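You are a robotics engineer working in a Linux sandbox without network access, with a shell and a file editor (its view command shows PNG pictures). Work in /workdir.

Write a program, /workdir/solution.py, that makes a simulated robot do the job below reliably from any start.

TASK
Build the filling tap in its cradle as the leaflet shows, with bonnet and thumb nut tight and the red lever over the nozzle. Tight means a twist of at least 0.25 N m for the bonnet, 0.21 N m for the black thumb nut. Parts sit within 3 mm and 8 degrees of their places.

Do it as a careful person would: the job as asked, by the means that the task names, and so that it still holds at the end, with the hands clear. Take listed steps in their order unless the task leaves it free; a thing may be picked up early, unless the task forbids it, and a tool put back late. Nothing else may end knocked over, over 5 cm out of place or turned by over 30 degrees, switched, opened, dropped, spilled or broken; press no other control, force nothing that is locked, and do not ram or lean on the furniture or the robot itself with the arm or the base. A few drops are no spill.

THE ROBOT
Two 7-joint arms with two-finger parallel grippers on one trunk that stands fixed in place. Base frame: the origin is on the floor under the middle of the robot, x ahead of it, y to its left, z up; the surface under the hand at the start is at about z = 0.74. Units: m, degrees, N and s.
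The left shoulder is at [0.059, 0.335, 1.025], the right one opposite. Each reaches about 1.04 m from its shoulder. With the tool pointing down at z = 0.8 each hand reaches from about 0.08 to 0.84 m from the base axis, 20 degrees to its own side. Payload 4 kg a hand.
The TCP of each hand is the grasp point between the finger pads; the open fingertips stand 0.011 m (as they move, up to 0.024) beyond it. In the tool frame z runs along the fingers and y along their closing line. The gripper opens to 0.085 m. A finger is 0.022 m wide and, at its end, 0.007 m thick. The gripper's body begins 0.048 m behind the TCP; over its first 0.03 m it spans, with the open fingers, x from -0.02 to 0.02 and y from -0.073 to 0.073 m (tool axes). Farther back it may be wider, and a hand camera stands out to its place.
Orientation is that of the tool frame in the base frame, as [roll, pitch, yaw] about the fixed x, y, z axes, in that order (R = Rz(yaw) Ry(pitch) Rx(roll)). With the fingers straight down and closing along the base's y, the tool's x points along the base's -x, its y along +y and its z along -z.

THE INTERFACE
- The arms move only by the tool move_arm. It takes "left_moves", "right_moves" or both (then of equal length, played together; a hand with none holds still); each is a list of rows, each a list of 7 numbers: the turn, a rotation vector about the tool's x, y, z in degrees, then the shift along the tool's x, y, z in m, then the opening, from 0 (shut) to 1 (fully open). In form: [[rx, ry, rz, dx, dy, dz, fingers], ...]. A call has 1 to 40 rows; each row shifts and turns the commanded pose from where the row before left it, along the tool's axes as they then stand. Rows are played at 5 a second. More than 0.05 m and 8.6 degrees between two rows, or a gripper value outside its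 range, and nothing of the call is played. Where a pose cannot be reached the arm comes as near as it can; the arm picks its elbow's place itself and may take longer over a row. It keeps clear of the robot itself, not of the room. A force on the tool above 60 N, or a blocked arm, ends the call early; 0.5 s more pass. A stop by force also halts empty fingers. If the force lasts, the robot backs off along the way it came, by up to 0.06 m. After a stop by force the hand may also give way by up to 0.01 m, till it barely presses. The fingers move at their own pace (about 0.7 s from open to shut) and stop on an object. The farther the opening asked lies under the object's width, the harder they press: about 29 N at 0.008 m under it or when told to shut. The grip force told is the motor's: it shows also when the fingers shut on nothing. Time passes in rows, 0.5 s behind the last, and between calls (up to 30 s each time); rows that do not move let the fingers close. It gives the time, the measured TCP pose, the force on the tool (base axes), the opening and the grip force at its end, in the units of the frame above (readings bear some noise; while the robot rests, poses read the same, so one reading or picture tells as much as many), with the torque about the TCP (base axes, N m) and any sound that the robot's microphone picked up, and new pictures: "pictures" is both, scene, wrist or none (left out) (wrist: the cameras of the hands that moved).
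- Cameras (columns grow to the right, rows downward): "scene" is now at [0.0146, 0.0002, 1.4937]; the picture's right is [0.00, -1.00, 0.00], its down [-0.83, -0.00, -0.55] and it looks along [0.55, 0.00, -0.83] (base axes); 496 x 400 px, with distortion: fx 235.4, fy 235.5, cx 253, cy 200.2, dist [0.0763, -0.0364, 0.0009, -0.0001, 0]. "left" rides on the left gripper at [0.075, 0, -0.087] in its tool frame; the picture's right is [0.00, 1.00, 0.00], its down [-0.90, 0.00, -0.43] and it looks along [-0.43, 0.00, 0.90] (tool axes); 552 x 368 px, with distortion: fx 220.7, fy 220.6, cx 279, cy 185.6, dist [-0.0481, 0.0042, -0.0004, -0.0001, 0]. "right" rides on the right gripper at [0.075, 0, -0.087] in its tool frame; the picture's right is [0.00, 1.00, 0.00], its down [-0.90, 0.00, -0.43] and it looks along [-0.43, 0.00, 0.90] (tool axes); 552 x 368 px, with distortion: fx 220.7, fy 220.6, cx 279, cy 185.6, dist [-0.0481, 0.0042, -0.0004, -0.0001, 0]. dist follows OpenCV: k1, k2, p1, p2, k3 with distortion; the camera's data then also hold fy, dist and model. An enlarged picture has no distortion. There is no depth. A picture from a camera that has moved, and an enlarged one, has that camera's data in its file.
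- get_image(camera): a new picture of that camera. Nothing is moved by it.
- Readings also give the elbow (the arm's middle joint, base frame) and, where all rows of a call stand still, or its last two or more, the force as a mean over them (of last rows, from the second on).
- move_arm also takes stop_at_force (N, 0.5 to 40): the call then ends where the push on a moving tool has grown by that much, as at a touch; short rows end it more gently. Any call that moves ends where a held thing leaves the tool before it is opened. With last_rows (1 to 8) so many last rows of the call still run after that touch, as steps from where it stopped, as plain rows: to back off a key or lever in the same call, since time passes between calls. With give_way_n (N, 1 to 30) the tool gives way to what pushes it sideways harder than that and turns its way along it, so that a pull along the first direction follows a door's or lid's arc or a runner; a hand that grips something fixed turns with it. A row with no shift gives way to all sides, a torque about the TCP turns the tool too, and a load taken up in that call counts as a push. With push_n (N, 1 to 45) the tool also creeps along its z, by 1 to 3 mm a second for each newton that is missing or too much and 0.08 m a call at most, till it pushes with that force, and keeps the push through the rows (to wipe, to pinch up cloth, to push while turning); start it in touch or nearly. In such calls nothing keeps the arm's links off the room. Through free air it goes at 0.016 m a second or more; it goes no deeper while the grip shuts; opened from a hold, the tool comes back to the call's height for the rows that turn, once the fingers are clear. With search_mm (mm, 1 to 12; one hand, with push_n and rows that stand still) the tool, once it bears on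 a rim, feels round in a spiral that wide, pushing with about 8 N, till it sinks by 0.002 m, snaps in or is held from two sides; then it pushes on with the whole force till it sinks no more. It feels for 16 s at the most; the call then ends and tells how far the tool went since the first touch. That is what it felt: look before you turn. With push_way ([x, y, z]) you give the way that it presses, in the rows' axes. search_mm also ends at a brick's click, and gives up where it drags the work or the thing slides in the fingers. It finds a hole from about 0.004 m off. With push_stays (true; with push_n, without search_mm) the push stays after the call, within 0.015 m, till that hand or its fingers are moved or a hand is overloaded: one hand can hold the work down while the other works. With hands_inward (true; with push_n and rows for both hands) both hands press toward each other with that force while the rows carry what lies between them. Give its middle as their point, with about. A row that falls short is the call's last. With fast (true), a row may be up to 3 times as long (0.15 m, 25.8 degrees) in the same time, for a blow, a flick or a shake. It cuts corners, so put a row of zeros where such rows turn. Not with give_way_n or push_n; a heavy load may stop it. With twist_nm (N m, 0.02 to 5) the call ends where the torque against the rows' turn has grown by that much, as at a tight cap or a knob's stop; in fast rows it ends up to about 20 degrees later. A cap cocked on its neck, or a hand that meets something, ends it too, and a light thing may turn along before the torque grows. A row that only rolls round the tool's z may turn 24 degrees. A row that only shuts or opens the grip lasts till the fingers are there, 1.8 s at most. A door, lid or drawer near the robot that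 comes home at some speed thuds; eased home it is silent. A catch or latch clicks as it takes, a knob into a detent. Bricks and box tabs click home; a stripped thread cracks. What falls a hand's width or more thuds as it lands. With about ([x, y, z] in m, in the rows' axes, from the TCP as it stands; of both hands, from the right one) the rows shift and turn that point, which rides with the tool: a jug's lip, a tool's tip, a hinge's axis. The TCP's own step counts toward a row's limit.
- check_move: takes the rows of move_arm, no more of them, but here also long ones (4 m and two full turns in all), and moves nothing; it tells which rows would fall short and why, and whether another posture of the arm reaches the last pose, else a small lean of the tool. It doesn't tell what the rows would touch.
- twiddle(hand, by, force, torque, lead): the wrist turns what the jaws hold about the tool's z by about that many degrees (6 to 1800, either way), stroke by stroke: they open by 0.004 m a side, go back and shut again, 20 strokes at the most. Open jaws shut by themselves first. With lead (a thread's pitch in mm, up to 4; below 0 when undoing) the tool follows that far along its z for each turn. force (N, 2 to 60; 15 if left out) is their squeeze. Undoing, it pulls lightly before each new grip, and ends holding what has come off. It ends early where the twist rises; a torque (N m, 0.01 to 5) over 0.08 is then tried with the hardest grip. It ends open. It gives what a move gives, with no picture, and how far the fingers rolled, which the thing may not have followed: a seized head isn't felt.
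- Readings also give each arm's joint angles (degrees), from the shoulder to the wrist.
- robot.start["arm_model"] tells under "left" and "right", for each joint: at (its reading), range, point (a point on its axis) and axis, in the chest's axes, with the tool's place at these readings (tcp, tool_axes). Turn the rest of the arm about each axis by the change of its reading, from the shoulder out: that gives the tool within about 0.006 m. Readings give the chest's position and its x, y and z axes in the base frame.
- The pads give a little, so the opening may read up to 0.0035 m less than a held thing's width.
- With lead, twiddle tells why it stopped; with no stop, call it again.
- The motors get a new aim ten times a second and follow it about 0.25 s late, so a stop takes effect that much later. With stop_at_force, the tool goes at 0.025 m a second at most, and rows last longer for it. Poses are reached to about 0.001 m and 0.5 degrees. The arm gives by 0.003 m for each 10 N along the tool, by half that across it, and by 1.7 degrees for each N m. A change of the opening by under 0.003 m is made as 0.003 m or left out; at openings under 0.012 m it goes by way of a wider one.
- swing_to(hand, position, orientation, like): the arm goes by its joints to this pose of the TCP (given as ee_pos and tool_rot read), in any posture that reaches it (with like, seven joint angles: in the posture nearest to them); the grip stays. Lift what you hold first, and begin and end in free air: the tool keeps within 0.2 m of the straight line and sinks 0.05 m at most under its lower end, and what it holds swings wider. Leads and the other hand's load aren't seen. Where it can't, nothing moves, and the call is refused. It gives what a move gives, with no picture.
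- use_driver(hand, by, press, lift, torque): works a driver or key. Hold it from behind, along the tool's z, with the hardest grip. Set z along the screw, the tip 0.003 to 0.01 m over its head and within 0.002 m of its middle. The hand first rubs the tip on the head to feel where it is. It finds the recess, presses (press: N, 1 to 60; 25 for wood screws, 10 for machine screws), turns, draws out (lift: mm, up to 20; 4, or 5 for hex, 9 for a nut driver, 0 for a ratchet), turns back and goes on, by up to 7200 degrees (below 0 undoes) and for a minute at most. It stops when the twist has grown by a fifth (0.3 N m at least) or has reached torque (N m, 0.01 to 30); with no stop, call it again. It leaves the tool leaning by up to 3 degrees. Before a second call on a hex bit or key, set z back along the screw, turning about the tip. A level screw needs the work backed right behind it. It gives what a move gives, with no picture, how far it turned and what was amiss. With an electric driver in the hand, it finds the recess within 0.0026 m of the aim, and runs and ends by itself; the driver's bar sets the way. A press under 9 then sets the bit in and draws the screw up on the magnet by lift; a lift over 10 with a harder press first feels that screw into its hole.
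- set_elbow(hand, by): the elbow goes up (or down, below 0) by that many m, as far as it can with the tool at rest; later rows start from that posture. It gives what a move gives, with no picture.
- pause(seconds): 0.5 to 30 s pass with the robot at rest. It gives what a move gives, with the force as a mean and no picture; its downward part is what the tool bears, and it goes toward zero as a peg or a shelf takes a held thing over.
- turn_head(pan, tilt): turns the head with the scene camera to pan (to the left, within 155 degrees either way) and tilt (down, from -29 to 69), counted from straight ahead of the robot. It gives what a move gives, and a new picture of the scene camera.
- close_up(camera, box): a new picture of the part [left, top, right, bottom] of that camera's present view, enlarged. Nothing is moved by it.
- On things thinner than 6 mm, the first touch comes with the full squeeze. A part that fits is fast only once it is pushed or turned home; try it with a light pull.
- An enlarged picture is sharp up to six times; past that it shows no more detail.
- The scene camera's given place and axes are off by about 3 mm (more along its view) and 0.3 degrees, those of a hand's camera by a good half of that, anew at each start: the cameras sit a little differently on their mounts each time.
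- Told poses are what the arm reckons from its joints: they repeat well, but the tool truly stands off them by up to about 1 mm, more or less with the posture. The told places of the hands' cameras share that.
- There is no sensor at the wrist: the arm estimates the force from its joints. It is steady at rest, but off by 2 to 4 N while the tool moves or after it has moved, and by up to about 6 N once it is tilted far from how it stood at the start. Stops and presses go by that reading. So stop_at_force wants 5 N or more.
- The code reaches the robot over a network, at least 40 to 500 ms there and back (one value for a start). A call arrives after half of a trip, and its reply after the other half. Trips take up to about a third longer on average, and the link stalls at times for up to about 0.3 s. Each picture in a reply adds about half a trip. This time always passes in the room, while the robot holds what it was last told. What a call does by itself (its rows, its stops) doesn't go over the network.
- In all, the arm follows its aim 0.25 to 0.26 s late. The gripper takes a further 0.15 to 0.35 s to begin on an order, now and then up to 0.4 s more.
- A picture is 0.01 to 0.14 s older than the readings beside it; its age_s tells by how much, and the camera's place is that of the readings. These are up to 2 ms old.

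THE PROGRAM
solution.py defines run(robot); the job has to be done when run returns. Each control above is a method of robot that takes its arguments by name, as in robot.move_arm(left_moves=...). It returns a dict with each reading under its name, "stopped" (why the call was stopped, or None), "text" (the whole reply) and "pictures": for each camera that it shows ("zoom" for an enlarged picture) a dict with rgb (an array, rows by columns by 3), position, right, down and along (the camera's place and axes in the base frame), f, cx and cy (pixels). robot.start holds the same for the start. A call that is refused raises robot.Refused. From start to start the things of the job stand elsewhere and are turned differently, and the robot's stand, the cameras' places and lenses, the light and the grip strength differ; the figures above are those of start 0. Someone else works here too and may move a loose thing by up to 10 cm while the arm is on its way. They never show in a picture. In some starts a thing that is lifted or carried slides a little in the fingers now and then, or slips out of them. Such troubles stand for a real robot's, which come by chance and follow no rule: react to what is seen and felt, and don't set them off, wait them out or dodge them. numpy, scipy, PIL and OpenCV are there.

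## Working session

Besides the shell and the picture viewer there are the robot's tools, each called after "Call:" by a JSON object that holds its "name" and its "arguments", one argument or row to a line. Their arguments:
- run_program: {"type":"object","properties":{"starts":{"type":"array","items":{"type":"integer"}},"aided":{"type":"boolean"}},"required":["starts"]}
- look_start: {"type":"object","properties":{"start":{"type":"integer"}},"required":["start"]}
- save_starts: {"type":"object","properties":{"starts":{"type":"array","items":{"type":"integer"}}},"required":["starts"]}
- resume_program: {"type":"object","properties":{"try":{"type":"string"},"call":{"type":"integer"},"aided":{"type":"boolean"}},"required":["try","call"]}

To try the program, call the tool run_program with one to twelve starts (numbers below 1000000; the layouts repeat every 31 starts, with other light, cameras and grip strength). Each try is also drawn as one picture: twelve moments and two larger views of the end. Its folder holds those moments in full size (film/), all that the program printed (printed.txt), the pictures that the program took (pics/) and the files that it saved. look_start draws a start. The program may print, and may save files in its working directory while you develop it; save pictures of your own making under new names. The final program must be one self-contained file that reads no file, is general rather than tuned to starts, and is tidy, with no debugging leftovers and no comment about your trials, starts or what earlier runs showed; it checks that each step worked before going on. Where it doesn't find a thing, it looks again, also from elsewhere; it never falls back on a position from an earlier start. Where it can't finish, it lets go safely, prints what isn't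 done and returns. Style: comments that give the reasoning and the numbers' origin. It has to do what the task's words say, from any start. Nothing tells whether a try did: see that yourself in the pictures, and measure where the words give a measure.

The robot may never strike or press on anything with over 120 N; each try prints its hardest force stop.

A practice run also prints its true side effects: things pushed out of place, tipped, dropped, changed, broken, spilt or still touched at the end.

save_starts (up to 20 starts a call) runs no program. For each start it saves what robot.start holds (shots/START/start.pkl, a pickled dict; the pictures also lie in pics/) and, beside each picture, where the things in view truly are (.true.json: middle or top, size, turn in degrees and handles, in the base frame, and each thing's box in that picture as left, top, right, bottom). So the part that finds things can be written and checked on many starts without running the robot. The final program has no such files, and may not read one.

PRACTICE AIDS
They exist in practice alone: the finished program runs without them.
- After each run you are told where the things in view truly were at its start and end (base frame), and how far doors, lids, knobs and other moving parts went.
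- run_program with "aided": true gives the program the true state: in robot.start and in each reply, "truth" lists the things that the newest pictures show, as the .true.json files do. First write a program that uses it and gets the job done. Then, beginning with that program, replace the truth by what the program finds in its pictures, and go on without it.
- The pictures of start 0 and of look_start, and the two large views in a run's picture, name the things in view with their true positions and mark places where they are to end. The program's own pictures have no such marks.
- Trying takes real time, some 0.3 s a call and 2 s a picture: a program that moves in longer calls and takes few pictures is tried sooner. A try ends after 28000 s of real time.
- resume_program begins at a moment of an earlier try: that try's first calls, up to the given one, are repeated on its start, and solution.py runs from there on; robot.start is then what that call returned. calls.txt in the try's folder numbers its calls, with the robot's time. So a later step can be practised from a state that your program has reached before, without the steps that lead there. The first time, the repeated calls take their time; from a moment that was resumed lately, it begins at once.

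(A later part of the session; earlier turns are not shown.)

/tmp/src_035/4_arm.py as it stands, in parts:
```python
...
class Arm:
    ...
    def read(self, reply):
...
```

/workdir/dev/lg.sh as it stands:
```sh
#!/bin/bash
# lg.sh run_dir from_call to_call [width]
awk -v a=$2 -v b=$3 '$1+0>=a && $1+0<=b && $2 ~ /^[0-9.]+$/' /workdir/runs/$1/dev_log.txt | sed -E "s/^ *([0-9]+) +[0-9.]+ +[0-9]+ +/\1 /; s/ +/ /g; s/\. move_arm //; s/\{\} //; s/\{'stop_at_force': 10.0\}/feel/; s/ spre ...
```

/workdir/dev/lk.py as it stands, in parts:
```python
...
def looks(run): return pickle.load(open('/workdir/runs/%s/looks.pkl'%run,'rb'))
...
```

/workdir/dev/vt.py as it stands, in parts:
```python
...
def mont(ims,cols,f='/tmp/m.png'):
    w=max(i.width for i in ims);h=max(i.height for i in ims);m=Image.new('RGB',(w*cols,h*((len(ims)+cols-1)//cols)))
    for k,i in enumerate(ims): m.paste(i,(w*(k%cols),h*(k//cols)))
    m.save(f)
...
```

View /tmp/m.png

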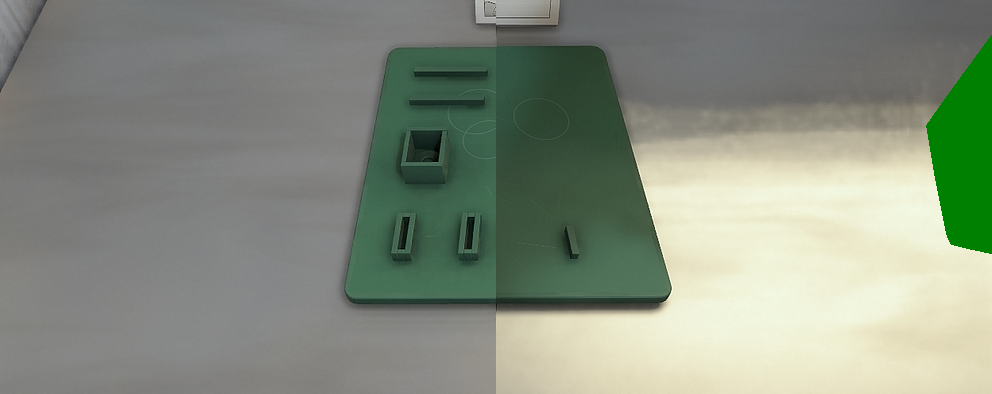

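Call:
{"name": "run_program", "arguments": {
  "starts": [71,81,82,69,80,63,73,78,79,75]
}}

```text
start 71: the program ran to its end; ended at 1055 s after 538 calls; force stops 0; side effects: none; picture: runs/036_start71/film.png
truly, at the start (base frame, m): seat ring middle [0.517, 0.175, 0.766], turned -90.0 degrees; seat ring middle [0.517, 0.12, 0.766], turned -90.0 degrees; ball stem middle [0.572, 0.199, 0.8], turned -54.0 degrees; bonnet gasket middle [0.686, 0.155, 0.76], turned -90.0 degrees; stem packing middle [0.469, 0.08, 0.755], turned -175.0 degrees; gland collar middle [0.477, -0.005, 0.753], turned -164.0 degrees; lever washer middle [0.511, -0.075, 0.759], turned -90.0 degrees; red lever middle [0.511, -0.193, 0.762], turned -90.0 degrees; bonnet middle [0.711, -0.129, 0.762], turned 36.0 degrees; black thumb nut middle [0.608, -0.187, 0.756], turned -78.0 degrees; valve casting middle [0.611, -0.051, 0.796], turned -90.0 degrees; green work board middle [0.601, -0.05, 0.761], turned -90.0 degrees
truly, at the end (base frame, m): seat ring middle [0.612, -0.053, 0.777], turned -90.0 degrees; seat ring middle [0.612, -0.019, 0.777], turned -89.0 degrees; ball stem middle [0.612, -0.036, 0.806], turned -89.0 degrees; bonnet gasket middle [0.612, -0.036, 0.798], turned -127.0 degrees; stem packing middle [0.612, -0.036, 0.822], turned 167.0 degrees; gland collar middle [0.612, -0.036, 0.83], turned -177.0 degrees; lever washer middle [0.613, -0.036, 0.854], turned -93.0 degrees; red lever middle [0.613, -0.091, 0.831], turned -89.0 degrees; bonnet middle [0.611, -0.035, 0.812], turned 143.0 degrees; black thumb nut middle [0.608, -0.187, 0.756], turned -78.0 degrees
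The washer: it is not in the tap.
The washer: it is not where it was seen before.
The washer: it is not where it was seen before.
The washer: it is not where it was seen before.
The washer: it is not to be seen.
     ~~^^^^^^^^
  File "solution.py", line 1589, in fit_part
    self.settle(part)
    ~~~~~~~~~~~^^^^^^
  File "solution.py", line 1730, in g
    try: r=fn(*a,**k)
           ~~^^^^^^^^
  File "solution.py", line 1531, in settle
    sits = self.look_at_tap(part)
  File "solution.py", line 1730, in g
    try: r=fn(*a,**k)
           ~~^^^^^^^^
  File "solution.py", line 1496, in look_at_tap
    now = arm.roll(arm.pose)
          ^^^^^^^^
AttributeError: 'NoneType' object has no attribute 'roll'

calls 538 sim 1053.9 real 1658 built 9

start 81: the program ran to its end; ended at 1201 s after 455 calls; force stops 0; side effects: none; picture: runs/036_start81/film.png
truly, at the start (base frame, m): seat ring middle [0.567, 0.225, 0.766], turned -90.0 degrees; seat ring middle [0.567, 0.17, 0.766], turned -90.0 degrees; ball stem middle [0.584, 0.106, 0.8], turned -170.0 degrees; bonnet gasket middle [0.736, 0.205, 0.76], turned -90.0 degrees; stem packing middle [0.563, -0.247, 0.755], turned -171.0 degrees; gland collar middle [0.7, 0.266, 0.753], turned -43.0 degrees; lever washer middle [0.561, -0.025, 0.759], turned -90.0 degrees; red lever middle [0.561, -0.143, 0.762], turned -90.0 degrees; bonnet middle [0.759, -0.13, 0.762], turned 98.0 degrees; black thumb nut middle [0.751, -0.008, 0.756], turned 119.0 degrees; valve casting middle [0.661, -0.001, 0.796], turned -90.0 degrees; green work board middle [0.651, 0.0, 0.761], turned -90.0 degrees
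truly, at the end (base frame, m): seat ring middle [0.661, 0.033, 0.777], turned -91.0 degrees; seat ring middle [0.66, -0.001, 0.777], turned -92.0 degrees; ball stem middle [0.661, 0.015, 0.806], turned 84.0 degrees; bonnet gasket middle [0.661, 0.016, 0.798], turned -103.0 degrees; stem packing middle [0.661, 0.015, 0.822], turned -136.0 degrees; gland collar middle [0.661, 0.015, 0.83], turned -33.0 degrees; lever washer middle [0.661, 0.015, 0.844], turned -133.0 degrees; red lever middle [0.662, -0.04, 0.838], turned -89.0 degrees; bonnet middle [0.661, 0.016, 0.812], turned 145.0 degrees; black thumb nut middle [0.661, 0.015, 0.852], turned 43.0 degrees; blue water sample middle [0.447, -0.745, 0.754], turned -178.0 degrees
The blue seat ring: it slipped out of the fingers.
The brown collar: it slipped out of the fingers.
The tap is built.
calls 455 sim 1200.7 real 2175 built 10

start 82: the program ran to its end; ended at 1041 s after 427 calls; force stops 0; side effects: none; picture: runs/036_start82/film.png
truly, at the start (base frame, m): seat ring middle [0.567, 0.175, 0.766], turned -90.0 degrees; seat ring middle [0.567, 0.12, 0.766], turned -90.0 degrees; ball stem middle [0.551, 0.037, 0.8], turned -101.0 degrees; bonnet gasket middle [0.736, 0.155, 0.76], turned -90.0 degrees; stem packing middle [0.579, -0.035, 0.755], turned 104.0 degrees; gland collar middle [0.614, 0.211, 0.753], turned 119.0 degrees; lever washer middle [0.561, -0.075, 0.759], turned -90.0 degrees; red lever middle [0.561, -0.193, 0.762], turned -90.0 degrees; bonnet middle [0.77, -0.239, 0.762], turned -78.0 degrees; black thumb nut middle [0.674, -0.258, 0.756], turned -11.0 degrees; valve casting middle [0.661, -0.051, 0.796], turned -90.0 degrees; green work board middle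 [0.651, -0.05, 0.761], turned -90.0 degrees
truly, at the end (base frame, m): seat ring middle [0.661, -0.052, 0.777], turned -91.0 degrees; seat ring middle [0.661, -0.018, 0.777], turned -91.0 degrees; ball stem middle [0.662, -0.035, 0.806], turned -97.0 degrees; bonnet gasket middle [0.662, -0.034, 0.798], turned -75.0 degrees; stem packing middle [0.661, -0.035, 0.822], turned 106.0 degrees; gland collar middle [0.662, -0.035, 0.83], turned 179.0 degrees; lever washer middle [0.662, -0.036, 0.844], turned -114.0 degrees; red lever middle [0.663, -0.091, 0.838], turned -89.0 degrees; bonnet middle [0.662, -0.035, 0.812], turned -35.0 degrees; black thumb nut middle [0.662, -0.036, 0.852], turned -45.0 degrees
The yellow packing: it slipped out of the fingers.
The tap is built.
calls 427 sim 1040.4 real 2146 built 10

start 69: the program ran to its end; ended at 1897 s after 578 calls; force stops 0; side effects: none; picture: runs/036_start69/film.png
truly, at the start (base frame, m): seat ring middle [0.617, 0.175, 0.766], turned -90.0 degrees; seat ring middle [0.617, 0.12, 0.766], turned -90.0 degrees; ball stem middle [0.616, -0.003, 0.8], turned -21.0 degrees; bonnet gasket middle [0.786, 0.155, 0.76], turned -90.0 degrees; stem packing middle [0.77, 0.211, 0.755], turned -25.0 degrees; gland collar middle [0.563, -0.028, 0.753], turned 132.0 degrees; lever washer middle [0.611, -0.075, 0.759], turned -90.0 degrees; red lever middle [0.611, -0.193, 0.762], turned -90.0 degrees; bonnet middle [0.733, -0.211, 0.762], turned 16.0 degrees; black thumb nut middle [0.821, -0.137, 0.756], turned -117.0 degrees; valve casting middle [0.711, -0.051, 0.796], turned -90.0 degrees
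truly, at the end (base frame, m): seat ring middle [0.712, -0.015, 0.777], turned -90.0 degrees; seat ring middle [0.71, -0.049, 0.777], turned -89.0 degrees; ball stem middle [0.711, -0.032, 0.806], turned -96.0 degrees; bonnet gasket middle [0.711, -0.032, 0.798], turned -84.0 degrees; stem packing middle [0.711, -0.032, 0.822], turned 47.0 degrees; gland collar middle [0.711, -0.032, 0.83], turned 145.0 degrees; lever washer middle [0.712, -0.033, 0.844], turned -105.0 degrees; red lever middle [0.713, -0.088, 0.838], turned -88.0 degrees; bonnet middle [0.711, -0.032, 0.812], turned 25.0 degrees; black thumb nut middle [0.711, -0.033, 0.852], turned -171.0 degrees
The ball stem: it is not where it was seen before.
The ball stem: it slipped out of the fingers.
The ball stem: it slipped out of the fingers.
The tap is built.
calls 578 sim 1896.9 real 3429 built 10

start 80: the program ran to its end; ended at 2096 s after 377 calls; force stops 0; side effects: none; picture: runs/036_start80/film.png
truly, at the start (base frame, m): seat ring middle [0.517, 0.275, 0.766], turned -90.0 degrees; seat ring middle [0.517, 0.22, 0.766], turned -90.0 degrees; ball stem middle [0.515, 0.401, 0.752], turned 0.0 degrees; bonnet gasket middle [0.686, 0.255, 0.76], turned -90.0 degrees; stem packing middle [0.463, 0.149, 0.755], turned 28.0 degrees; gland collar middle [0.509, 0.002, 0.753], turned 148.0 degrees; lever washer middle [0.511, 0.025, 0.759], turned -90.0 degrees; red lever middle [0.511, -0.093, 0.762], turned -90.0 degrees; bonnet middle [0.662, -0.157, 0.762], turned -161.0 degrees; black thumb nut middle [0.696, -0.046, 0.756], turned -13.0 degrees; valve casting middle [0.611, 0.049, 0.796], turned -90.0 degrees; green work board middle [0.601, 0.05, 0.761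], turned -90.0 degrees
truly, at the end (base frame, m): seat ring middle [0.612, 0.048, 0.777], turned -90.0 degrees; seat ring middle [0.612, 0.082, 0.777], turned -90.0 degrees; ball stem middle [0.519, 0.533, 0.752], turned -1.0 degrees; bonnet gasket middle [0.686, 0.255, 0.76], turned -90.0 degrees; stem packing middle [0.463, 0.149, 0.755], turned 27.0 degrees; gland collar middle [0.509, 0.002, 0.753], turned 148.0 degrees; lever washer middle [0.511, 0.025, 0.759], turned -90.0 degrees; red lever middle [0.511, -0.093, 0.762], turned -90.0 degrees; bonnet middle [0.662, -0.157, 0.762], turned -161.0 degrees; black thumb nut middle [0.696, -0.046, 0.756], turned -13.0 degrees; blue water sample middle [0.396, -0.695, 0.754], turned -178.0 degrees
The blue seat ring: it slipped out of the fingers.
The ball stem: it is not where it was seen before.
The ball stem: it is not where it was seen before.
The ball stem: it is not where it was seen before.
The ball stem: it slipped out of the fingers.
The ball stem: it is not where it was seen before.
The ball stem: it is not where it was seen before.
The ball stem: it is not where it was seen before.
The ball stem: it is not where it was seen before.
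The tap is not finished: the ball stem is not as it should be. Parts that are not in it: ball stem, red gasket, bonnet, yellow packing, brown collar, red lever, washer, black thumb nut.
calls 377 sim 2095.9 real 3418 built 2

start 63: the program ran to its end; ended at 1082 s after 479 calls; force stops 0; side effects: none; picture: runs/036_start63/film.png
truly, at the start (base frame, m): seat ring middle [0.617, 0.325, 0.766], turned -90.0 degrees; seat ring middle [0.617, 0.27, 0.766], turned -90.0 degrees; ball stem middle [0.561, 0.451, 0.752], turned -1.0 degrees; bonnet gasket middle [0.786, 0.305, 0.76], turned -90.0 degrees; stem packing middle [0.714, 0.36, 0.755], turned 146.0 degrees; gland collar middle [0.67, 0.362, 0.753], turned 76.0 degrees; lever washer middle [0.611, 0.075, 0.759], turned -90.0 degrees; red lever middle [0.611, -0.043, 0.762], turned -90.0 degrees; bonnet middle [0.826, 0.104, 0.762], turned 9.0 degrees; black thumb nut middle [0.812, -0.055, 0.756], turned -7.0 degrees; valve casting middle [0.711, 0.099, 0.796], turned -90.0 degrees; green work board middle [0.701, 0.1, 0.761], turned -90.0 degrees
truly, at the end (base frame, m): seat ring middle [0.712, 0.132, 0.777], turned -91.0 degrees; seat ring middle [0.71, 0.097, 0.777], turned -91.0 degrees; ball stem middle [0.711, 0.114, 0.806], turned -96.0 degrees; bonnet gasket middle [0.712, 0.115, 0.798], turned -108.0 degrees; stem packing middle [0.711, 0.114, 0.822], turned 69.0 degrees; gland collar middle [0.711, 0.114, 0.83], turned 119.0 degrees; lever washer middle [0.712, 0.114, 0.844], turned -86.0 degrees; red lever middle [0.713, 0.059, 0.838], turned -88.0 degrees; bonnet middle [0.711, 0.115, 0.812], turned -37.0 degrees; black thumb nut middle [0.712, 0.113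, 0.852], turned -48.0 degrees; blue water sample middle [0.496, -0.645, 0.754], turned -178.0 degrees; brown sample box left front ear middle [0.409, -0.732, 0.741], turned to -0.0 degrees (shut 90.0, open 0.0)
truly, parts that move: brown sample box left front ear turns from 90 (shut) to 0 (open) degrees: -0 at the start, -0 to -0 on the way, -0 at the end
The tap is built.
calls 479 sim 1081.8 real 2554 built 10

start 73: the program ran to its end; ended at 1029 s after 432 calls; force stops 0; side effects: none; picture: runs/036_start73/film.png
truly, at the start (base frame, m): seat ring middle [0.567, 0.275, 0.766], turned -90.0 degrees; seat ring middle [0.567, 0.22, 0.766], turned -90.0 degrees; ball stem middle [0.572, 0.078, 0.8], turned 81.0 degrees; bonnet gasket middle [0.736, 0.255, 0.76], turned -90.0 degrees; stem packing middle [0.518, -0.062, 0.755], turned 111.0 degrees; gland collar middle [0.711, 0.316, 0.753], turned -177.0 degrees; lever washer middle [0.561, 0.025, 0.759], turned -90.0 degrees; red lever middle [0.561, -0.093, 0.762], turned -90.0 degrees; bonnet middle [0.749, -0.078, 0.762], turned 82.0 degrees; black thumb nut middle [0.764, 0.149, 0.756], turned -126.0 degrees; valve casting middle [0.661, 0.049, 0.796], turned -90.0 degrees
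truly, at the end (base frame, m): seat ring middle [0.661, 0.083, 0.777], turned -91.0 degrees; seat ring middle [0.661, 0.049, 0.777], turned -89.0 degrees; ball stem middle [0.66, 0.065, 0.806], turned 83.0 degrees; bonnet gasket middle [0.661, 0.066, 0.798], turned -109.0 degrees; stem packing middle [0.66, 0.065, 0.822], turned 77.0 degrees; gland collar middle [0.66, 0.065, 0.83], turned -149.0 degrees; lever washer middle [0.661, 0.064, 0.844], turned -105.0 degrees; red lever middle [0.661, 0.009, 0.838], turned -89.0 degrees; bonnet middle [0.66, 0.065, 0.812], turned 144.0 degrees; black thumb nut middle [0.66, 0.064, 0.852], turned -159.0 degrees; blue water sample middle [0.447, -0.695, 0.754], turned -178.0 degrees
The tap is built.
calls 432 sim 1029.3 real 2098 built 10

start 78: the program ran to its end; ended at 1015 s after 478 calls; force stops 0; side effects: none; picture: runs/036_start78/film.png
truly, at the start (base frame, m): seat ring middle [0.517, 0.225, 0.766], turned -90.0 degrees; seat ring middle [0.517, 0.17, 0.766], turned -90.0 degrees; ball stem middle [0.599, 0.255, 0.8], turned 104.0 degrees; bonnet gasket middle [0.686, 0.205, 0.76], turned -90.0 degrees; stem packing middle [0.472, 0.021, 0.755], turned 150.0 degrees; gland collar middle [0.556, 0.129, 0.753], turned -138.0 degrees; lever washer middle [0.511, -0.025, 0.759], turned -90.0 degrees; red lever middle [0.511, -0.143, 0.762], turned -90.0 degrees; bonnet middle [0.712, -0.12, 0.762], turned 34.0 degrees; black thumb nut middle [0.6, -0.145, 0.756], turned 26.0 degrees; valve casting middle [0.611, -0.001, 0.796], turned -90.0 degrees; green work board middle [0.601, 0.0, 0.761], turned -90.0 degrees
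truly, at the end (base frame, m): seat ring middle [0.612, -0.001, 0.777], turned -91.0 degrees; seat ring middle [0.612, 0.033, 0.777], turned -91.0 degrees; ball stem middle [0.611, 0.015, 0.806], turned 84.0 degrees; bonnet gasket middle [0.612, 0.016, 0.798], turned -124.0 degrees; stem packing middle [0.611, 0.015, 0.822], turned 149.0 degrees; gland collar middle [0.611, 0.015, 0.83], turned -154.0 degrees; lever washer middle [0.612, 0.015, 0.844], turned -113.0 degrees; red lever middle [0.613, -0.04, 0.838], turned -88.0 degrees; bonnet middle [0.611, 0.016, 0.812], turned 84.0 degrees; black thumb nut middle [0.611, 0.014, 0.852], turned -67.0 degrees; blue water sample middle [0.396, -0.745, 0.754], turned -178.0 degrees
The tap is built.
calls 478 sim 1015.0 real 2256 built 10

start 79: the program ran to its end; ended at 1021 s after 471 calls; force stops 0; side effects: none; picture: runs/036_start79/film.png
truly, at the start (base frame, m): seat ring middle [0.517, 0.275, 0.766], turned -90.0 degrees; seat ring middle [0.517, 0.22, 0.766], turned -90.0 degrees; ball stem middle [0.467, 0.174, 0.8], turned -114.0 degrees; bonnet gasket middle [0.686, 0.255, 0.76], turned -90.0 degrees; stem packing middle [0.503, 0.131, 0.755], turned -176.0 degrees; gland collar middle [0.574, -0.083, 0.753], turned -87.0 degrees; lever washer middle [0.511, 0.025, 0.759], turned -90.0 degrees; red lever middle [0.511, -0.093, 0.762], turned -90.0 degrees; bonnet middle [0.723, -0.126, 0.762], turned -164.0 degrees; black thumb nut middle [0.728, 0.069, 0.756], turned -24.0 degrees; valve casting middle [0.611, 0.049, 0.796], turned -90.0 degrees; green work board middle [0.601, 0.05, 0.761], turned -90.0 degrees
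truly, at the end (base frame, m): seat ring middle [0.612, 0.047, 0.777], turned -90.0 degrees; seat ring middle [0.611, 0.082, 0.777], turned -90.0 degrees; ball stem middle [0.611, 0.064, 0.806], turned -96.0 degrees; bonnet gasket middle [0.612, 0.064, 0.798], turned -121.0 degrees; stem packing middle [0.611, 0.064, 0.822], turned -176.0 degrees; gland collar middle [0.611, 0.064, 0.83], turned -25.0 degrees; lever washer middle [0.612, 0.063, 0.844], turned -121.0 degrees; red lever middle [0.613, 0.009, 0.838], turned -88.0 degrees; bonnet middle [0.611, 0.065, 0.812], turned 79.0 degrees; black thumb nut middle [0.611, 0.063, 0.852], turned -78.0 degrees; blue water sample middle [0.397, -0.695, 0.754], turned -178.0 degrees
The tap is built.
calls 471 sim 1021.4 real 2264 built 10

start 75: the program ran to its end; ended at 1164 s after 463 calls; force stops 0; side effects: none; picture: runs/036_start75/film.png
truly, at the start (base frame, m): seat ring middle [0.567, 0.225, 0.766], turned -90.0 degrees; seat ring middle [0.567, 0.17, 0.766], turned -90.0 degrees; ball stem middle [0.516, 0.076, 0.8], turned -133.0 degrees; bonnet gasket middle [0.736, 0.205, 0.76], turned -90.0 degrees; stem packing middle [0.517, 0.153, 0.755], turned -48.0 degrees; gland collar middle [0.609, -0.255, 0.753], turned -31.0 degrees; lever washer middle [0.561, -0.025, 0.759], turned -90.0 degrees; red lever middle [0.561, -0.143, 0.762], turned -90.0 degrees; bonnet middle [0.756, -0.029, 0.762], turned -62.0 degrees; black thumb nut middle [0.731, -0.115, 0.756], turned 66.0 degrees; valve casting middle [0.661, -0.001, 0.796], turned -90.0 degrees; green work board middle [0.651, 0.0, 0.761], turned -90.0 degrees
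truly, at the end (base frame, m): seat ring middle [0.661, -0.003, 0.777], turned -90.0 degrees; seat ring middle [0.66, 0.031, 0.777], turned -90.0 degrees; ball stem middle [0.661, 0.014, 0.806], turned -96.0 degrees; bonnet gasket middle [0.661, 0.015, 0.798], turned -103.0 degrees; stem packing middle [0.661, 0.014, 0.822], turned -79.0 degrees; gland collar middle [0.661, 0.014, 0.83], turned -6.0 degrees; lever washer middle [0.661, 0.013, 0.844], turned -159.0 degrees; red lever middle [0.663, -0.041, 0.838], turned -88.0 degrees; bonnet middle [0.661, 0.014, 0.812], turned -38.0 degrees; black thumb nut middle [0.661, 0.013, 0.852], turned 8.0 degrees; blue water sample middle [0.447, -0.745, 0.754], turned -178.0 degrees
The blue seat ring: it slipped out of the fingers.
The bonnet: it slipped out of the fingers.
The bonnet: it slipped out of the fingers.
The tap is built.
calls 463 sim 1164.2 real 2174 built 10
```

```bash
cd /workdir; n=$(grep -n "fit_part \[washer" runs/036_start71/dev_log.txt | head -1 | awk '{print $2}'); dev/lg.sh 036_start71 $((n+5)) $((n+45)) 200
```

```text
292 fit#114 black thumb nut 0.64 [151.72 -2.47 0. 0. 0. 0.]
292 < plan [right, [[39.54 -99.79 29.95 135. 0. 180.], [0.35 0.32 120.15 119.37 0. 180.]], 0.05]
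293 r 2 tcp [40.15 -99.57 146.93] h 135.8 lean 0.4 gap 30.1 F [-1.5 -1.3 -2.2] Mz -0.02 
294 r 25 feel tcp [39.95 -99.47 29.23] h 135.8 lean 0.4 gap 30.1 F [-2.6 -0.2 1.8] Mz -0.04 
295 r 2 tcp [39.95 -99.37 29.43] h 135.8 lean 0.3 gap 21.3 F [-2.2 -0.2 2.2] Mz -0.03 
295 > insert [right]
295 > bring [right]
295 < plan [right, [[0.17 0.65 131.43 119.37 0. 180.], [0.17 0.65 119.63 119.37 0. 180.]], 0.00]
296 r 9 tcp [40.35 -99.27 147.63] h 135.8 lean 0.3 gap 21.3 F [0. 0.1 -2.1] Mz 0.05 
297 r 4 tcp [12.53 -21.55 146.93] h 119.9 lean 0.1 gap 21.3 F [-1.8 3.1 -1.9] Mz 0.03 
297 > check_hold [right]
298 fit#115 washer 0.35 [14.8 -22.7 126.5 -15.75 0. 0.14]
298 fit#116 washer 0.44 [15.42 -23.94 124.53 -13.65 -4.45 -3.78]
298 held [-3.64 1.13 22.4 132.89 4.44 176.08]
299 fit#117 CASTING 0.69 [0.48 0.36 0. -0.62 0. 0.]
299 fit#118 CASTING 0.69 [0.47 0.35 0. -0.6 0. 0.]
300 fit#119 other 0.56 [1.94 -0.05 0. -0.62 0. 0.]
300 < plan [right, [[0.53 0.71 132.67 117.4 -5.9 -179.42], [0.53 0.71 120.87 117.4 -5.9 -179.42]], 0.00]
301 r 2 tcp [-0.15 0.43 149.33] h 118.2 lean 6.1 gap 21.3 F [-2.1 -0.9 -2.] Mz 0.06 
302 r 5 feel tcp [-0.05 0.33 132.63] h 118.2 lean 6.0 gap 21.3 F [-1.1 3. -0.5] Mz -0.02 
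302 < bring [0.53 0.71 120.87 117.4 -5.9 -179.42]
303 r 4 feel tcp [-0.45 1.03 124.63] h 117.8 lean 6.2 gap 21.3 F [-3.4 1.4 5.7] Mz -0.01 
304 r 2 tcp [0.75 0.53 124.63] h 117.7 lean 5.9 gap 21.3 F [-1.2 0.6 -0.3] Mz -0.05 
305 r 12 {'push_n': 10} tcp [-0.75 1.62 124.53] h 117.5 lean 6.3 gap 21.3 F [-4.5 -1.2 8.7] Mz -0.07 
306 r 2 tcp [0.35 0.43 124.43] h 118.1 lean 5.9 gap 21.3 F [0. 1.3 1.1] Mz -0.14 
307 r 2 feel tcp [-0.25 1.33 124.43] h 118.0 lean 6.0 gap 21.3 F [-0.1 0.5 3.3] Mz -0.08 
308 r 2 tcp [0.35 0.53 124.53] h 118.0 lean 5.8 gap 21.3 F [0.8 0.8 0.8] Mz -0.06 
309 r 2 tcp [0.45 0.53 123.33] h 118.0 lean 5.8 gap 27.3 F [-1.8 -1. -2.4] Mz 0.01 
309 > settle [washer]
309 > look_at_tap [washer]
310 r 3 tcp [0.45 0.43 147.83] h 118.0 lean 5.9 gap 27.3 F [-1.6 1.2 -1.5] Mz -0.03 
311 r 2 tcp [7.64 -13.42 147.33] h 119.0 lean 0.3 gap 59.8 F [0.6 1.9 -1.9] Mz -0.05 
313 r 14 tcp [-14.51 -5.06 146.73] h 18.8 lean 0.0 gap 59.8 F [-1.9 0.3 -0.8] Mz -0.05 
314 fit#120 washer 0.16 [2.48 -0.14 93.7 -0.69 -1.99 2.01]
314 fit#121 washer 0.30 [1.23 1.27 102.01 -0.51 -2.04 -2.97]
314 TROUBLE look_at_tap it is not in the tap
314 TROUBLE settle it is not in the tap
314 TROUBLE fit_part it is not in the tap
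314 > fit_part [washer]
315 r 14 tcp [8.14 -12.22 189.73] h 118.4 lean 0.3 gap 85.1 F [-0.8 -0.4 -3.3] Mz 0.05 
316 found 0s washer None;
316 > search_tap [washer]
317 r 8 tcp [12.84 -13.49 146.73] h 66.8 lean 0.1 gap 85.1 F [-0.6 -0.8 0.5] Mz -0.08 
319 r 14 tcp [33.68 -2.95 146.83] h 166.8 lean 0.1 gap 85.1 F [0.1 -1.1 0.8] Mz 0.14 
320 fit#122 washer 0.20 [122.05 17.7 63.84 2.25 -11.74 -10.95]
320 fit#123 washer 0.17 [120.41 18.23 67.01 1.16 -6.94 -9.47]
320 fit#124 washer 0.23 [-74.48 2.8 35.01 -0.36 1.74 -11.81]
320 fit#125 washer 0.24 [-69.95 3.49 43. 0.81 -11.96 -3.91]
320 fit#126 washer 0.26 [-12.35 -15.17 69. 2.41 -11.18 -12.25]
320 fit#127 washer 0.41 [-12.97 -15.38 66.77 -1.02 5.19 -11.17]
320 fit#128 washer 0.18 [-15.54 -16.42 61. 2.44 -11.28 -12.27]
320 fit#129 washer 0.25 [49.16 7.48 43.01 -0.61 2.91 -12.]
320 fit#130 washer 0.00 [-18.21 -18.28 40. 0. 0. 0.]
320 fit#131 washer 0.24 [49.79 7.11 41.18 0.35 -1.61 -11.99]
320 fit#132 washer 0.15 [-28.01 -29.6 36.93 -1.62 -11.92 7.78]
320 fit#133 washer 0.16 [115.33 17.56 84.97 2.48 -11.45 -12.3]
320 fit#134 washer 0.00 [22.78 -1.89 40. 0. 0. 0.]
320 fit#135 washer 0.00 [-10.89 -21.88 32. 0. 0. 0.]
320 fit#136 washer 0.41 [-13.31 -15.35 66.29 -0.44 2.09 -12.]
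320 fit#137 washer 0.35 [-12.84 -15.16 67.02 -0.53 2.88 -10.43]
320 fit#138 washer 0.19 [-14.2 -15.21 60.56 0.15 -0.69 -11.81]
320 fit#139 washer 0.15 [-45.62 9.45 47.23 2.16 -10.02 -12.22]
320 fit#140 washer 0.25 [-72.28 3.13 36.91 0.96 -4.46 -12.06]
320 fit#141 washer 0.22 [-15.53 -12.25 77.03 -2.48 11.65 -12.09]
320 fit#142 washer 0.07 [-19.53 -13.48 88.83 -2. -9.37 12.12]
320 fit#143 washer 0.13 [-41.87 6.97 54.1 -0.18 3.8 -2.7]
320 fit#144 washer 0.11 [-42. 6.39 68.87 -0.18 1.29 -8.2]
320 fit#145 washer 0.10 [-28.7 23.63 34.35 -0.3 11.97 -1.41]
321 r 13 tcp [386.21 -270.58 280.13] h 75.1 lean 0.1 gap 85.1 F [-1.8 -0.7 -2.] Mz 0.03 
324 found 1s washer None;
328 found 1s washer None;
329 r 14 tcp [4.43 65.96 189.93] h 115.6 lean 0.3 gap 85.1 F [-2.5 -1.5 -1.9] Mz -0.06 
330 found 0s washer None;
331 r 14 tcp [385.81 -269.79 280.43] h 75.3 lean 0.2 gap 85.1 F [-1.6 1.8 -1.3] Mz -0.08 
332 l 12 tcp [-175.16 13.44 190.03] h 71.8 lean 0.1 gap 84.7 F [-0.9 1. -0.7] Mz -0.20 
```

```bash
cd /workdir && grep -v " \. \|> \|< " runs/036_start80/dev_log.txt | grep -i "stem\|TROUBLE fit_part\|BALL" | sed -E 's/ +/ /g' | cut -c1-200 | head -90
```

```text
 30 77.4 237 found 55s ring [-155 -94 16 1]; ring [-210 -93 16 0]; stem None; gasket [-190 75 8 0]; bonnet [222 51 0 49]; packing [ -84 -147 0 0]; collar [ 63 -102 0 0]; lever [ 103 -100 8 0]; washer 
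 34 77.4 365 found 63s stem None;
 36 144.3 397 found 4s stem [ 91 139 10 67];
 66 208.6 486 TROUBLE fit_part it slipped out of the fingers
 95 264.8 565 fit#35 ball stem 0.06 [ 83.33 131.88 10.2 78.08 0. 0. ] spread (8, 8, 0, 12, 0, 0) pics [35, 36]
 95 264.8 566 fit#36 ball stem 0.05 [ 82.5 130.83 10.2 101.39 0. 0. ] spread (8, 8, 0, 12, 0, 0) pics [35, 36]
 95 264.8 567 fit#37 ball stem 0.04 [ 82.5 130.83 10.2 121.34 0. 0. ] spread (8, 8, 0, 12, 0, 0) pics [35, 36]
 95 264.8 567 fit#38 ball stem 0.04 [ 82.69 130.83 10.2 146.54 0. 0. ] spread (8, 8, 0, 12, 0, 0) pics [35, 36]
 95 264.8 568 fit#39 ball stem 0.05 [ 83.06 130.98 10.2 82.88 0. 0. ] spread (1, 1, 0, 6.0, 0, 0) pics [35, 36]
 95 264.8 569 fit#40 ball stem 0.13 [ 80.83 134.3 20.16 84.03 -4.35 1.74] spread (4, 4, 10, 6.0, 12, 12) pics [35, 36]
 99 275.0 579 TROUBLE fit_part it is not where it was seen before
 102 282.1 595 found 11s stem None;
 107 305.9 619 fit#44 ball stem 0.14 [ 73.72 10.53 55.22 124.69 10.25 -3.55] spread (4, 4, 5, 12, 12, 12) pics [41, 42]
 107 305.9 621 fit#45 ball stem 0.15 [ 74.85 7.11 60.82 101.99 -0.79 0.62] spread (4, 4, 5, 12, 12, 12) pics [41, 42]
 107 305.9 622 fit#46 ball stem 0.14 [ 72.15 9.61 63.93 124.49 13.87 -3.21] spread (4, 4, 5, 12, 12, 12) pics [41, 42]
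 107 305.9 623 fit#47 ball stem 0.15 [ 74.56 10.49 56.69 79.63 4.52 -10.26] spread (4, 4, 5, 12, 12, 12) pics [41, 42]
 107 305.9 624 fit#48 ball stem 0.16 [ 73.53 10.14 55.92 57.89 1.26 -15.58] spread (4, 4, 5, 12, 12, 12) pics [41, 42]
 107 305.9 625 fit#49 ball stem 0.13 [ 75.1 9.89 63.2 79.66 4.84 -11.4 ] spread (4, 4, 5, 12, 12, 12) pics [41, 42]
 107 305.9 626 fit#50 ball stem 0.34 [ 69.68 6.38 73.54 142.41 -3.58 2.81] spread (4, 4, 5, 12, 12, 12) pics [41, 42]
 107 305.9 627 fit#51 ball stem 0.32 [ 70.39 6.6 80.62 124.11 -3.6 5.06] spread (4, 4, 5, 12, 12, 12) pics [41, 42]
 107 305.9 628 fit#52 ball stem 0.16 [ 72.87 11.06 63.2 101.9 10.31 -9.24] spread (4, 4, 5, 12, 12, 12) pics [41, 42]
 107 305.9 630 fit#53 ball stem 0.33 [ 69.42 6.45 71.55 146.5 -3.87 2.54] spread (4, 4, 5, 12, 12, 12) pics [41, 42]
 107 305.9 631 fit#54 ball stem 0.14 [ 73.82 10.49 55.21 147.65 11.21 1.06] spread (4, 4, 5, 12, 12, 12) pics [41, 42]
 107 305.9 632 fit#55 ball stem 0.12 [ 75.2 10.22 55.21 170.53 10.69 4.65] spread (4, 4, 5, 12, 12, 12) pics [41, 42]
 107 305.9 638 fit#56 ball stem 0.30 [-13.93 29.34 79.87 165.75 -1.91 2.34] spread (4, 4, 5, 12, 12, 12) pics [41, 42]
 107 305.9 639 fit#57 ball stem 0.30 [-14.16 28.45 71.2 146.3 -0.36 3.57] spread (4, 4, 5, 12, 12, 12) pics [41, 42]
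 107 305.9 640 fit#58 ball stem 0.24 [18.94 22.06 55.57 0.77 -6.24 -8.03] spread (4, 4, 5, 12, 12, 12) pics [41, 42]
 107 305.9 641 fit#59 ball stem 0.27 [18.06 22.83 51.15 93.38 6.8 -4.56] spread (4, 4, 5, 12, 12, 12) pics [41, 42]
 107 305.9 642 fit#60 ball stem 0.27 [-13.89 29.55 80.16 32.34 2.8 0.01] spread (4, 4, 5, 12, 12, 12) pics [41, 42]
 107 305.9 642 fit#61 ball stem 0.30 [-13.95 29.37 80.47 165.01 -1.94 2.4 ] spread (4, 4, 5, 12, 12, 12) pics [41, 42]
 107 305.9 644 fit#62 ball stem 0.31 [18.07 22.66 49.92 47.56 1.49 -7.95] spread (4, 4, 5, 12, 12, 12) pics [41, 42]
 107 305.9 645 fit#63 ball stem 0.29 [17.77 23.15 53.37 67.65 4.07 -6.89] spread (4, 4, 5, 12, 12, 12) pics [41, 42]
 107 305.9 646 fit#64 ball stem 0.29 [ 12.78 29.81 89.05 133.2 4.58 -0.05] spread (4, 4, 5, 12, 12, 12) pics [41, 42]
 107 305.9 647 fit#65 ball stem 0.30 [-13.94 28.96 86.59 142.71 -0.55 4.04] spread (4, 4, 5, 12, 12, 12) pics [41, 42]
 107 305.9 648 fit#66 ball stem 0.36 [16.08 26.26 72.2 66.89 2.71 -6.19] spread (4, 4, 5, 12, 12, 12) pics [41, 42]
 107 305.9 649 fit#67 ball stem 0.37 [16.22 25.56 71.2 87.88 5.55 -4.92] spread (4, 4, 5, 12, 12, 12) pics [41, 42]
 111 339.8 713 found 40s stem None;
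 115 339.8 795 found 61s stem None;
 117 407.0 829 found 14s stem None;
 119 423.3 854 found 16s stem None;
 122 446.4 883 found 14s stem None;
 125 467.3 909 found 14s stem [ 123 -100 17 86] FALLEN;
 130 491.9 924 fit#68 ball stem 0.25 [ 125.91 -100.41 17.1 85.5 0. 99.3 ] spread (8, 8, 0, 12, 0, 0) pics [54, 55]
 130 491.9 924 fit#69 ball stem 0.26 [ 125.83 -100.34 17.1 85.26 0. 99.3 ] spread (1, 1, 0, 6.0, 0, 0) pics [54, 55]
 130 491.9 925 fit#70 ball stem 0.27 [129.91 -99.17 26.81 87.18 6.78 108.74] spread (4, 4, 10, 6.0, 12, 12) pics [54, 55]
 134 497.6 930 TROUBLE fit_part it is not where it was seen before
 136 502.6 950 found 16s stem [149 -96 17 89] FALLEN;
 140 526.4 965 fit#74 ball stem 0.30 [145.54 -96.5 17.1 88.23 0. 99.3 ] spread (8, 8, 0, 12, 0, 0) pics [60, 61]
 140 526.4 965 fit#75 ball stem 0.30 [145.56 -96.5 17.1 88.25 0. 99.3 ] spread (1, 1, 0, 6.0, 0, 0) pics [60, 61]
 140 526.4 966 fit#76 ball stem 0.31 [144.67 -97.74 9. 89.76 9.16 89.17] spread (4, 4, 10, 6.0, 12, 12) pics [60, 61]
 144 532.3 972 TROUBLE fit_part it is not where it was seen before
 146 537.0 991 found 16s stem None FALLEN;
 151 564.1 1014 fit#80 ball stem 0.14 [ 75.91 7.91 56.07 125. 14.07 -2.55] spread (4, 4, 5, 12, 12, 12) pics [66, 67]
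 151 564.1 1015 fit#81 ball stem 0.14 [ 75.82 10.02 55.7 102. 7.66 -8.83] spread (4, 4, 5, 12, 12, 12) pics [66, 67]
 151 564.1 1016 fit#82 ball stem 0.15 [ 74.25 9.64 63.21 123.52 14.92 -5.12] spread (4, 4, 5, 12, 12, 12) pics [66, 67]
 151 564.1 1016 fit#83 ball stem 0.14 [ 76.75 9.11 66.11 102. 12.02 -11.12] spread (4, 4, 5, 12, 12, 12) pics [66, 67]
 151 564.1 1017 fit#84 ball stem 0.13 [ 76.07 9.84 57.73 57.62 0.07 -12. ] spread (4, 4, 5, 12, 12, 12) pics [66, 67]
 151 564.1 1018 fit#85 ball stem 0.32 [ 69.88 6.29 69.19 146.23 -3.74 1.91] spread (4, 4, 5, 12, 12, 12) pics [66, 67]
 151 564.1 1020 fit#86 ball stem 0.12 [ 75.9 9.34 55.28 147.73 12.43 0.49] spread (4, 4, 5, 12, 12, 12) pics [66, 67]
 151 564.1 1021 fit#87 ball stem 0.33 [ 70.13 6.2 73.12 145.3 -3.7 2.06] spread (4, 4, 5, 12, 12, 12) pics [66, 67]
 151 564.1 1022 fit#88 ball stem 0.33 [ 70.25 6.19 73.44 110.68 -1.81 3.69] spread (4, 4, 5, 12, 12, 12) pics [66, 67]
 151 564.1 1023 fit#89 ball stem 0.32 [71.49 6.47 67.73 53.17 1.22 2.63] spread (4, 4, 5, 12, 12, 12) pics [66, 67]
 151 564.1 1024 fit#90 ball stem 0.19 [76.55 7.06 55.2 34.49 -1.39 0.28] spread (4, 4, 5, 12, 12, 12) pics [66, 67]
 151 564.1 1026 fit#91 ball stem 0.26 [ 76.55 7.05 55.2 169.64 -6.21 -0.19] spread (4, 4, 5, 12, 12, 12) pics [66, 67]
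 151 564.1 1031 fit#92 ball stem 0.30 [-14.38 29.08 78.86 164.23 -1.83 1.81] spread (4, 4, 5, 12, 12, 12) pics [66, 67]
 151 564.1 1032 fit#93 ball stem 0.24 [-15.53 28.12 75.41 142.78 -1.63 0.45] spread (4, 4, 5, 12, 12, 12) pics [66, 67]
 151 564.1 1033 fit#94 ball stem 0.28 [17.99 22.45 47.3 -1.28 -5.12 -5.87] spread (4, 4, 5, 12, 12, 12) pics [66, 67]
 151 564.1 1034 fit#95 ball stem 0.28 [17.94 22.59 48.87 88.06 5.85 -5.25] spread (4, 4, 5, 12, 12, 12) pics [66, 67]
 151 564.1 1035 fit#96 ball stem 0.27 [ 8.67 30.16 85.89 87.38 5.13 -2.24] spread (4, 4, 5, 12, 12, 12) pics [66, 67]
 151 564.1 1036 fit#97 ball stem 0.17 [-13.81 11.4 50.98 138.76 9.06 7.95] spread (4, 4, 5, 12, 12, 12) pics [66, 67]
 151 564.1 1037 fit#98 ball stem 0.25 [ 9.07 30.54 92.27 90.94 5.17 -2.5 ] spread (4, 4, 5, 12, 12, 12) pics [66, 67]
 151 564.1 1038 fit#99 ball stem 0.20 [ 18.69 13.13 55.55 35.27 2.65 -11.67] spread (4, 4, 5, 12, 12, 12) pics [66, 67]
 151 564.1 1039 fit#100 ball stem 0.27 [-14.14 29.15 83.46 1.52 2.25 -1.43] spread (4, 4, 5, 12, 12, 12) pics [66, 67]
 151 564.1 1039 fit#101 ball stem 0.29 [ 8.21 30.75 87.21 106.53 3.68 0.62] spread (4, 4, 5, 12, 12, 12) pics [66, 67]
 151 564.1 1040 fit#102 ball stem 0.28 [17.45 23.19 54.61 61.83 2.91 -7.27] spread (4, 4, 5, 12, 12, 12) pics [66, 67]
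 151 564.1 1041 fit#103 ball stem 0.29 [ 8.25 30.79 87.23 106.72 3.56 0.61] spread (4, 4, 5, 12, 12, 12) pics [66, 67]
 155 598.1 1105 found 41s stem None FALLEN;
 159 598.1 1194 found 65s stem None FALLEN;
 161 665.1 1229 found 14s stem None FALLEN;
 163 682.3 1261 found 18s stem None FALLEN;
 166 707.5 1300 found 15s stem None FALLEN;
 169 729.8 1335 found 16s stem None FALLEN;
 171 748.8 1366 found 18s stem [-308 -95 7 -90] FALLEN;
 175 772.9 1380 fit#104 ball stem 0.47 [-308.52 -95.71 7.1 -90.34 0. 99.3 ] spread (8, 8, 0, 12, 0, 0) pics [80, 81]
 175 772.9 1381 fit#105 ball stem 0.47 [-308.55 -95.7 7.1 -90.32 0. 99.3 ] spread (1, 1, 0, 6.0, 0, 0) pics [80, 81]
 175 772.9 1381 fit#106 ball stem 0.53 [-308.48 -95.83 6.42 -89.87 -0.03 101.39] spread (4, 4, 10, 6.0, 12, 12) pics [80, 81]
 180 789.1 1394 TROUBLE fit_part it slipped out of the fingers
 183 794.7 1415 found 14s stem None FALLEN;
 187 816.4 1438 fit#107 ball stem 0.31 [ 69.9 6.89 71.2 124.37 -5.75 6.65] spread (4, 4, 5, 12, 12, 12) pics [84, 85]
 187 816.4 1440 fit#108 ball stem 0.14 [ 73.83 9.84 55.2 124.69 10.32 -3.73] spread (4, 4, 5, 12, 12, 12) pics [84, 85]
```

```bash
cd /workdir && grep "found\|TROUBLE fit_part" runs/036_start80/dev_log.txt | sed -E 's/ +/ /g' | cut -c1-110 | tail -48; dev/lg.sh 036_start80 171 181 200; cat > /tmp/v1.py <<'E'
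exec(open('/workdir/dev/lk.py').read())
ims=[]
L=looks('036_start80')
for l in L:
    if l['call'] in (28,31,36,173,175,182,183) or l['call']>366 and l['tag']=='survey':
        rgb=cv2.imdecode(l['pic']['rgb'],1);im=Image.fromarray(rgb);ImageDraw.Draw(im).text((3,3),' %d %s'%(l['call'],l['tag']),fill=(255,255,0));ims.append(im)
mont(ims[:9],3)
E
python3 /tmp/v1.py
```

```text
 197 917.4 1653 found 14s stem None FALLEN;
 199 934.1 1680 found 17s stem None FALLEN;
 202 958.0 1709 found 16s stem None FALLEN;
 205 980.3 1738 found 15s stem None FALLEN;
 207 998.7 1765 found 17s stem None FALLEN;
 210 1021.0 1797 found 19s stem None FALLEN;
 213 1045.0 1830 found 18s stem None FALLEN;
 216 1068.8 1862 found 18s stem None FALLEN;
 219 1093.4 1892 found 16s stem None FALLEN;
 222 1115.2 1907 found 4s stem [221 139 10 87];
 230 1134.7 1924 TROUBLE fit_part it is not where it was seen before
 232 1140.2 1938 found 11s stem None;
 241 1196.9 2043 found 40s stem None;
 245 1196.9 2120 found 60s stem None;
 247 1264.3 2151 found 12s stem None;
 249 1279.4 2177 found 17s stem None;
 252 1303.1 2203 found 13s stem [209 -96 17 -79] FALLEN;
 260 1329.1 2220 TROUBLE fit_part it is not where it was seen before
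 262 1333.4 2238 found 16s stem None FALLEN;
 271 1394.5 2345 found 38s stem None FALLEN;
 275 1394.5 2422 found 60s stem None FALLEN;
 277 1461.7 2454 found 13s stem None FALLEN;
 279 1477.0 2478 found 16s stem None FALLEN;
 282 1499.1 2506 found 15s stem None FALLEN;
 285 1521.0 2534 found 15s stem None FALLEN;
 287 1539.0 2560 found 16s stem None FALLEN;
 290 1559.9 2589 found 17s stem None FALLEN;
 293 1581.7 2618 found 16s stem None FALLEN;
 296 1603.8 2647 found 17s stem None FALLEN;
 299 1626.5 2675 found 15s stem None FALLEN;
 302 1648.3 2703 found 15s stem None FALLEN;
 310 1666.7 2810 found 96s stem None FALLEN;
 318 1714.2 2836 TROUBLE fit_part it is not where it was seen before
 320 1719.7 2850 found 12s stem None FALLEN;
 329 1777.2 2950 found 36s stem None FALLEN;
 333 1777.2 3022 found 56s stem None FALLEN;
 335 1844.2 3050 found 12s stem None FALLEN;
 337 1858.7 3073 found 15s stem None FALLEN;
 340 1880.7 3098 found 14s stem None FALLEN;
 343 1901.4 3122 found 13s stem None FALLEN;
 345 1918.0 3146 found 15s stem None FALLEN;
 348 1938.7 3174 found 17s stem None FALLEN;
 351 1961.1 3202 found 18s stem None FALLEN;
 354 1984.0 3230 found 16s stem None FALLEN;
 357 2006.4 3256 found 14s stem None FALLEN;
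 360 2027.1 3281 found 14s stem None FALLEN;
 368 2044.1 3386 found 94s stem None FALLEN;
 376 2093.2 3417 TROUBLE fit_part it is not where it was seen before
171 found 18s stem [-308 -95 7 -90] FALLEN;
171 > make_room [ball stem]
171 > set_aside [ball stem]
171 > fetch [ball stem]
171 < plan [left, [[-354.64 -95.17 17.17 179.9 35. 180.], [-12.48 90. 64.67 -0. -64.3 180.]], 0.14]
171 > inspect [ball stem, left, 35.96]
172 l 6 tcp [-344.59 -108.68 146.43] h 60.0 lean 0.3 gap 19.9 F [0.4 0.2 -0.1] Mz 0.14 
174 l 11 tcp [-326.89 -106. 147.03] h 134.8 lean 0.1 gap 19.9 F [1.1 1.1 -2.2] Mz 0.02 
175 fit#104 ball stem 0.47 [-308.52 -95.71 7.1 -90.34 0. 99.3]
175 fit#105 ball stem 0.47 [-308.55 -95.7 7.1 -90.32 0. 99.3]
175 fit#106 ball stem 0.53 [-308.48 -95.83 6.42 -89.87 -0.03 101.39]
176 < plan [left, [[-354.16 -95.92 15.15 -179.85 32.09 -179.96], [-12.58 90. 63.25 -0. -69.3 180.]], 0.18]
177 l 11 tcp [-354.28 -96.27 148.73] h -180.0 lean 32.1 gap 19.9 F [-0.5 0.4 -0.7] Mz 0.05 
178 l 28 feel tcp [-352.78 -96.17 16.73] h -180.0 lean 32.1 gap 19.9 F [0.8 0.2 2.7] Mz 0.05 
179 l 2 tcp [-353.08 -96.47 16.83] h -180.0 lean 32.2 gap 12.1 F [1.4 0.4 4.5] Mz -0.17 
179 > bring [left]
179 < plan [left, [[-14.12 90. 81.93 -0. -69.3 180.], [-14.12 90. 61.93 -0. -69.3 180.]], 0.03]
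180 l 11 tcp [-353.18 -96.17 146.53] h -180.0 lean 32.0 gap 0.0 F [1. 0.8 -2.2] Mz -0.38 STOP row 10 the held thing left the tool; heard: thud
180 TROUBLE bring it slipped out of the fingers
180 TROUBLE set_aside it slipped out of the fingers
180 TROUBLE make_room it slipped out of the fingers
180 TROUBLE fit_part it slipped out of the fingers
181 l 2 tcp [-353.08 -96.17 146.63] h -180.0 lean 32.1 gap 8.2 F [0.3 0.6 -1.3] Mz -0.24 
181 > fit_part [ball stem]
```

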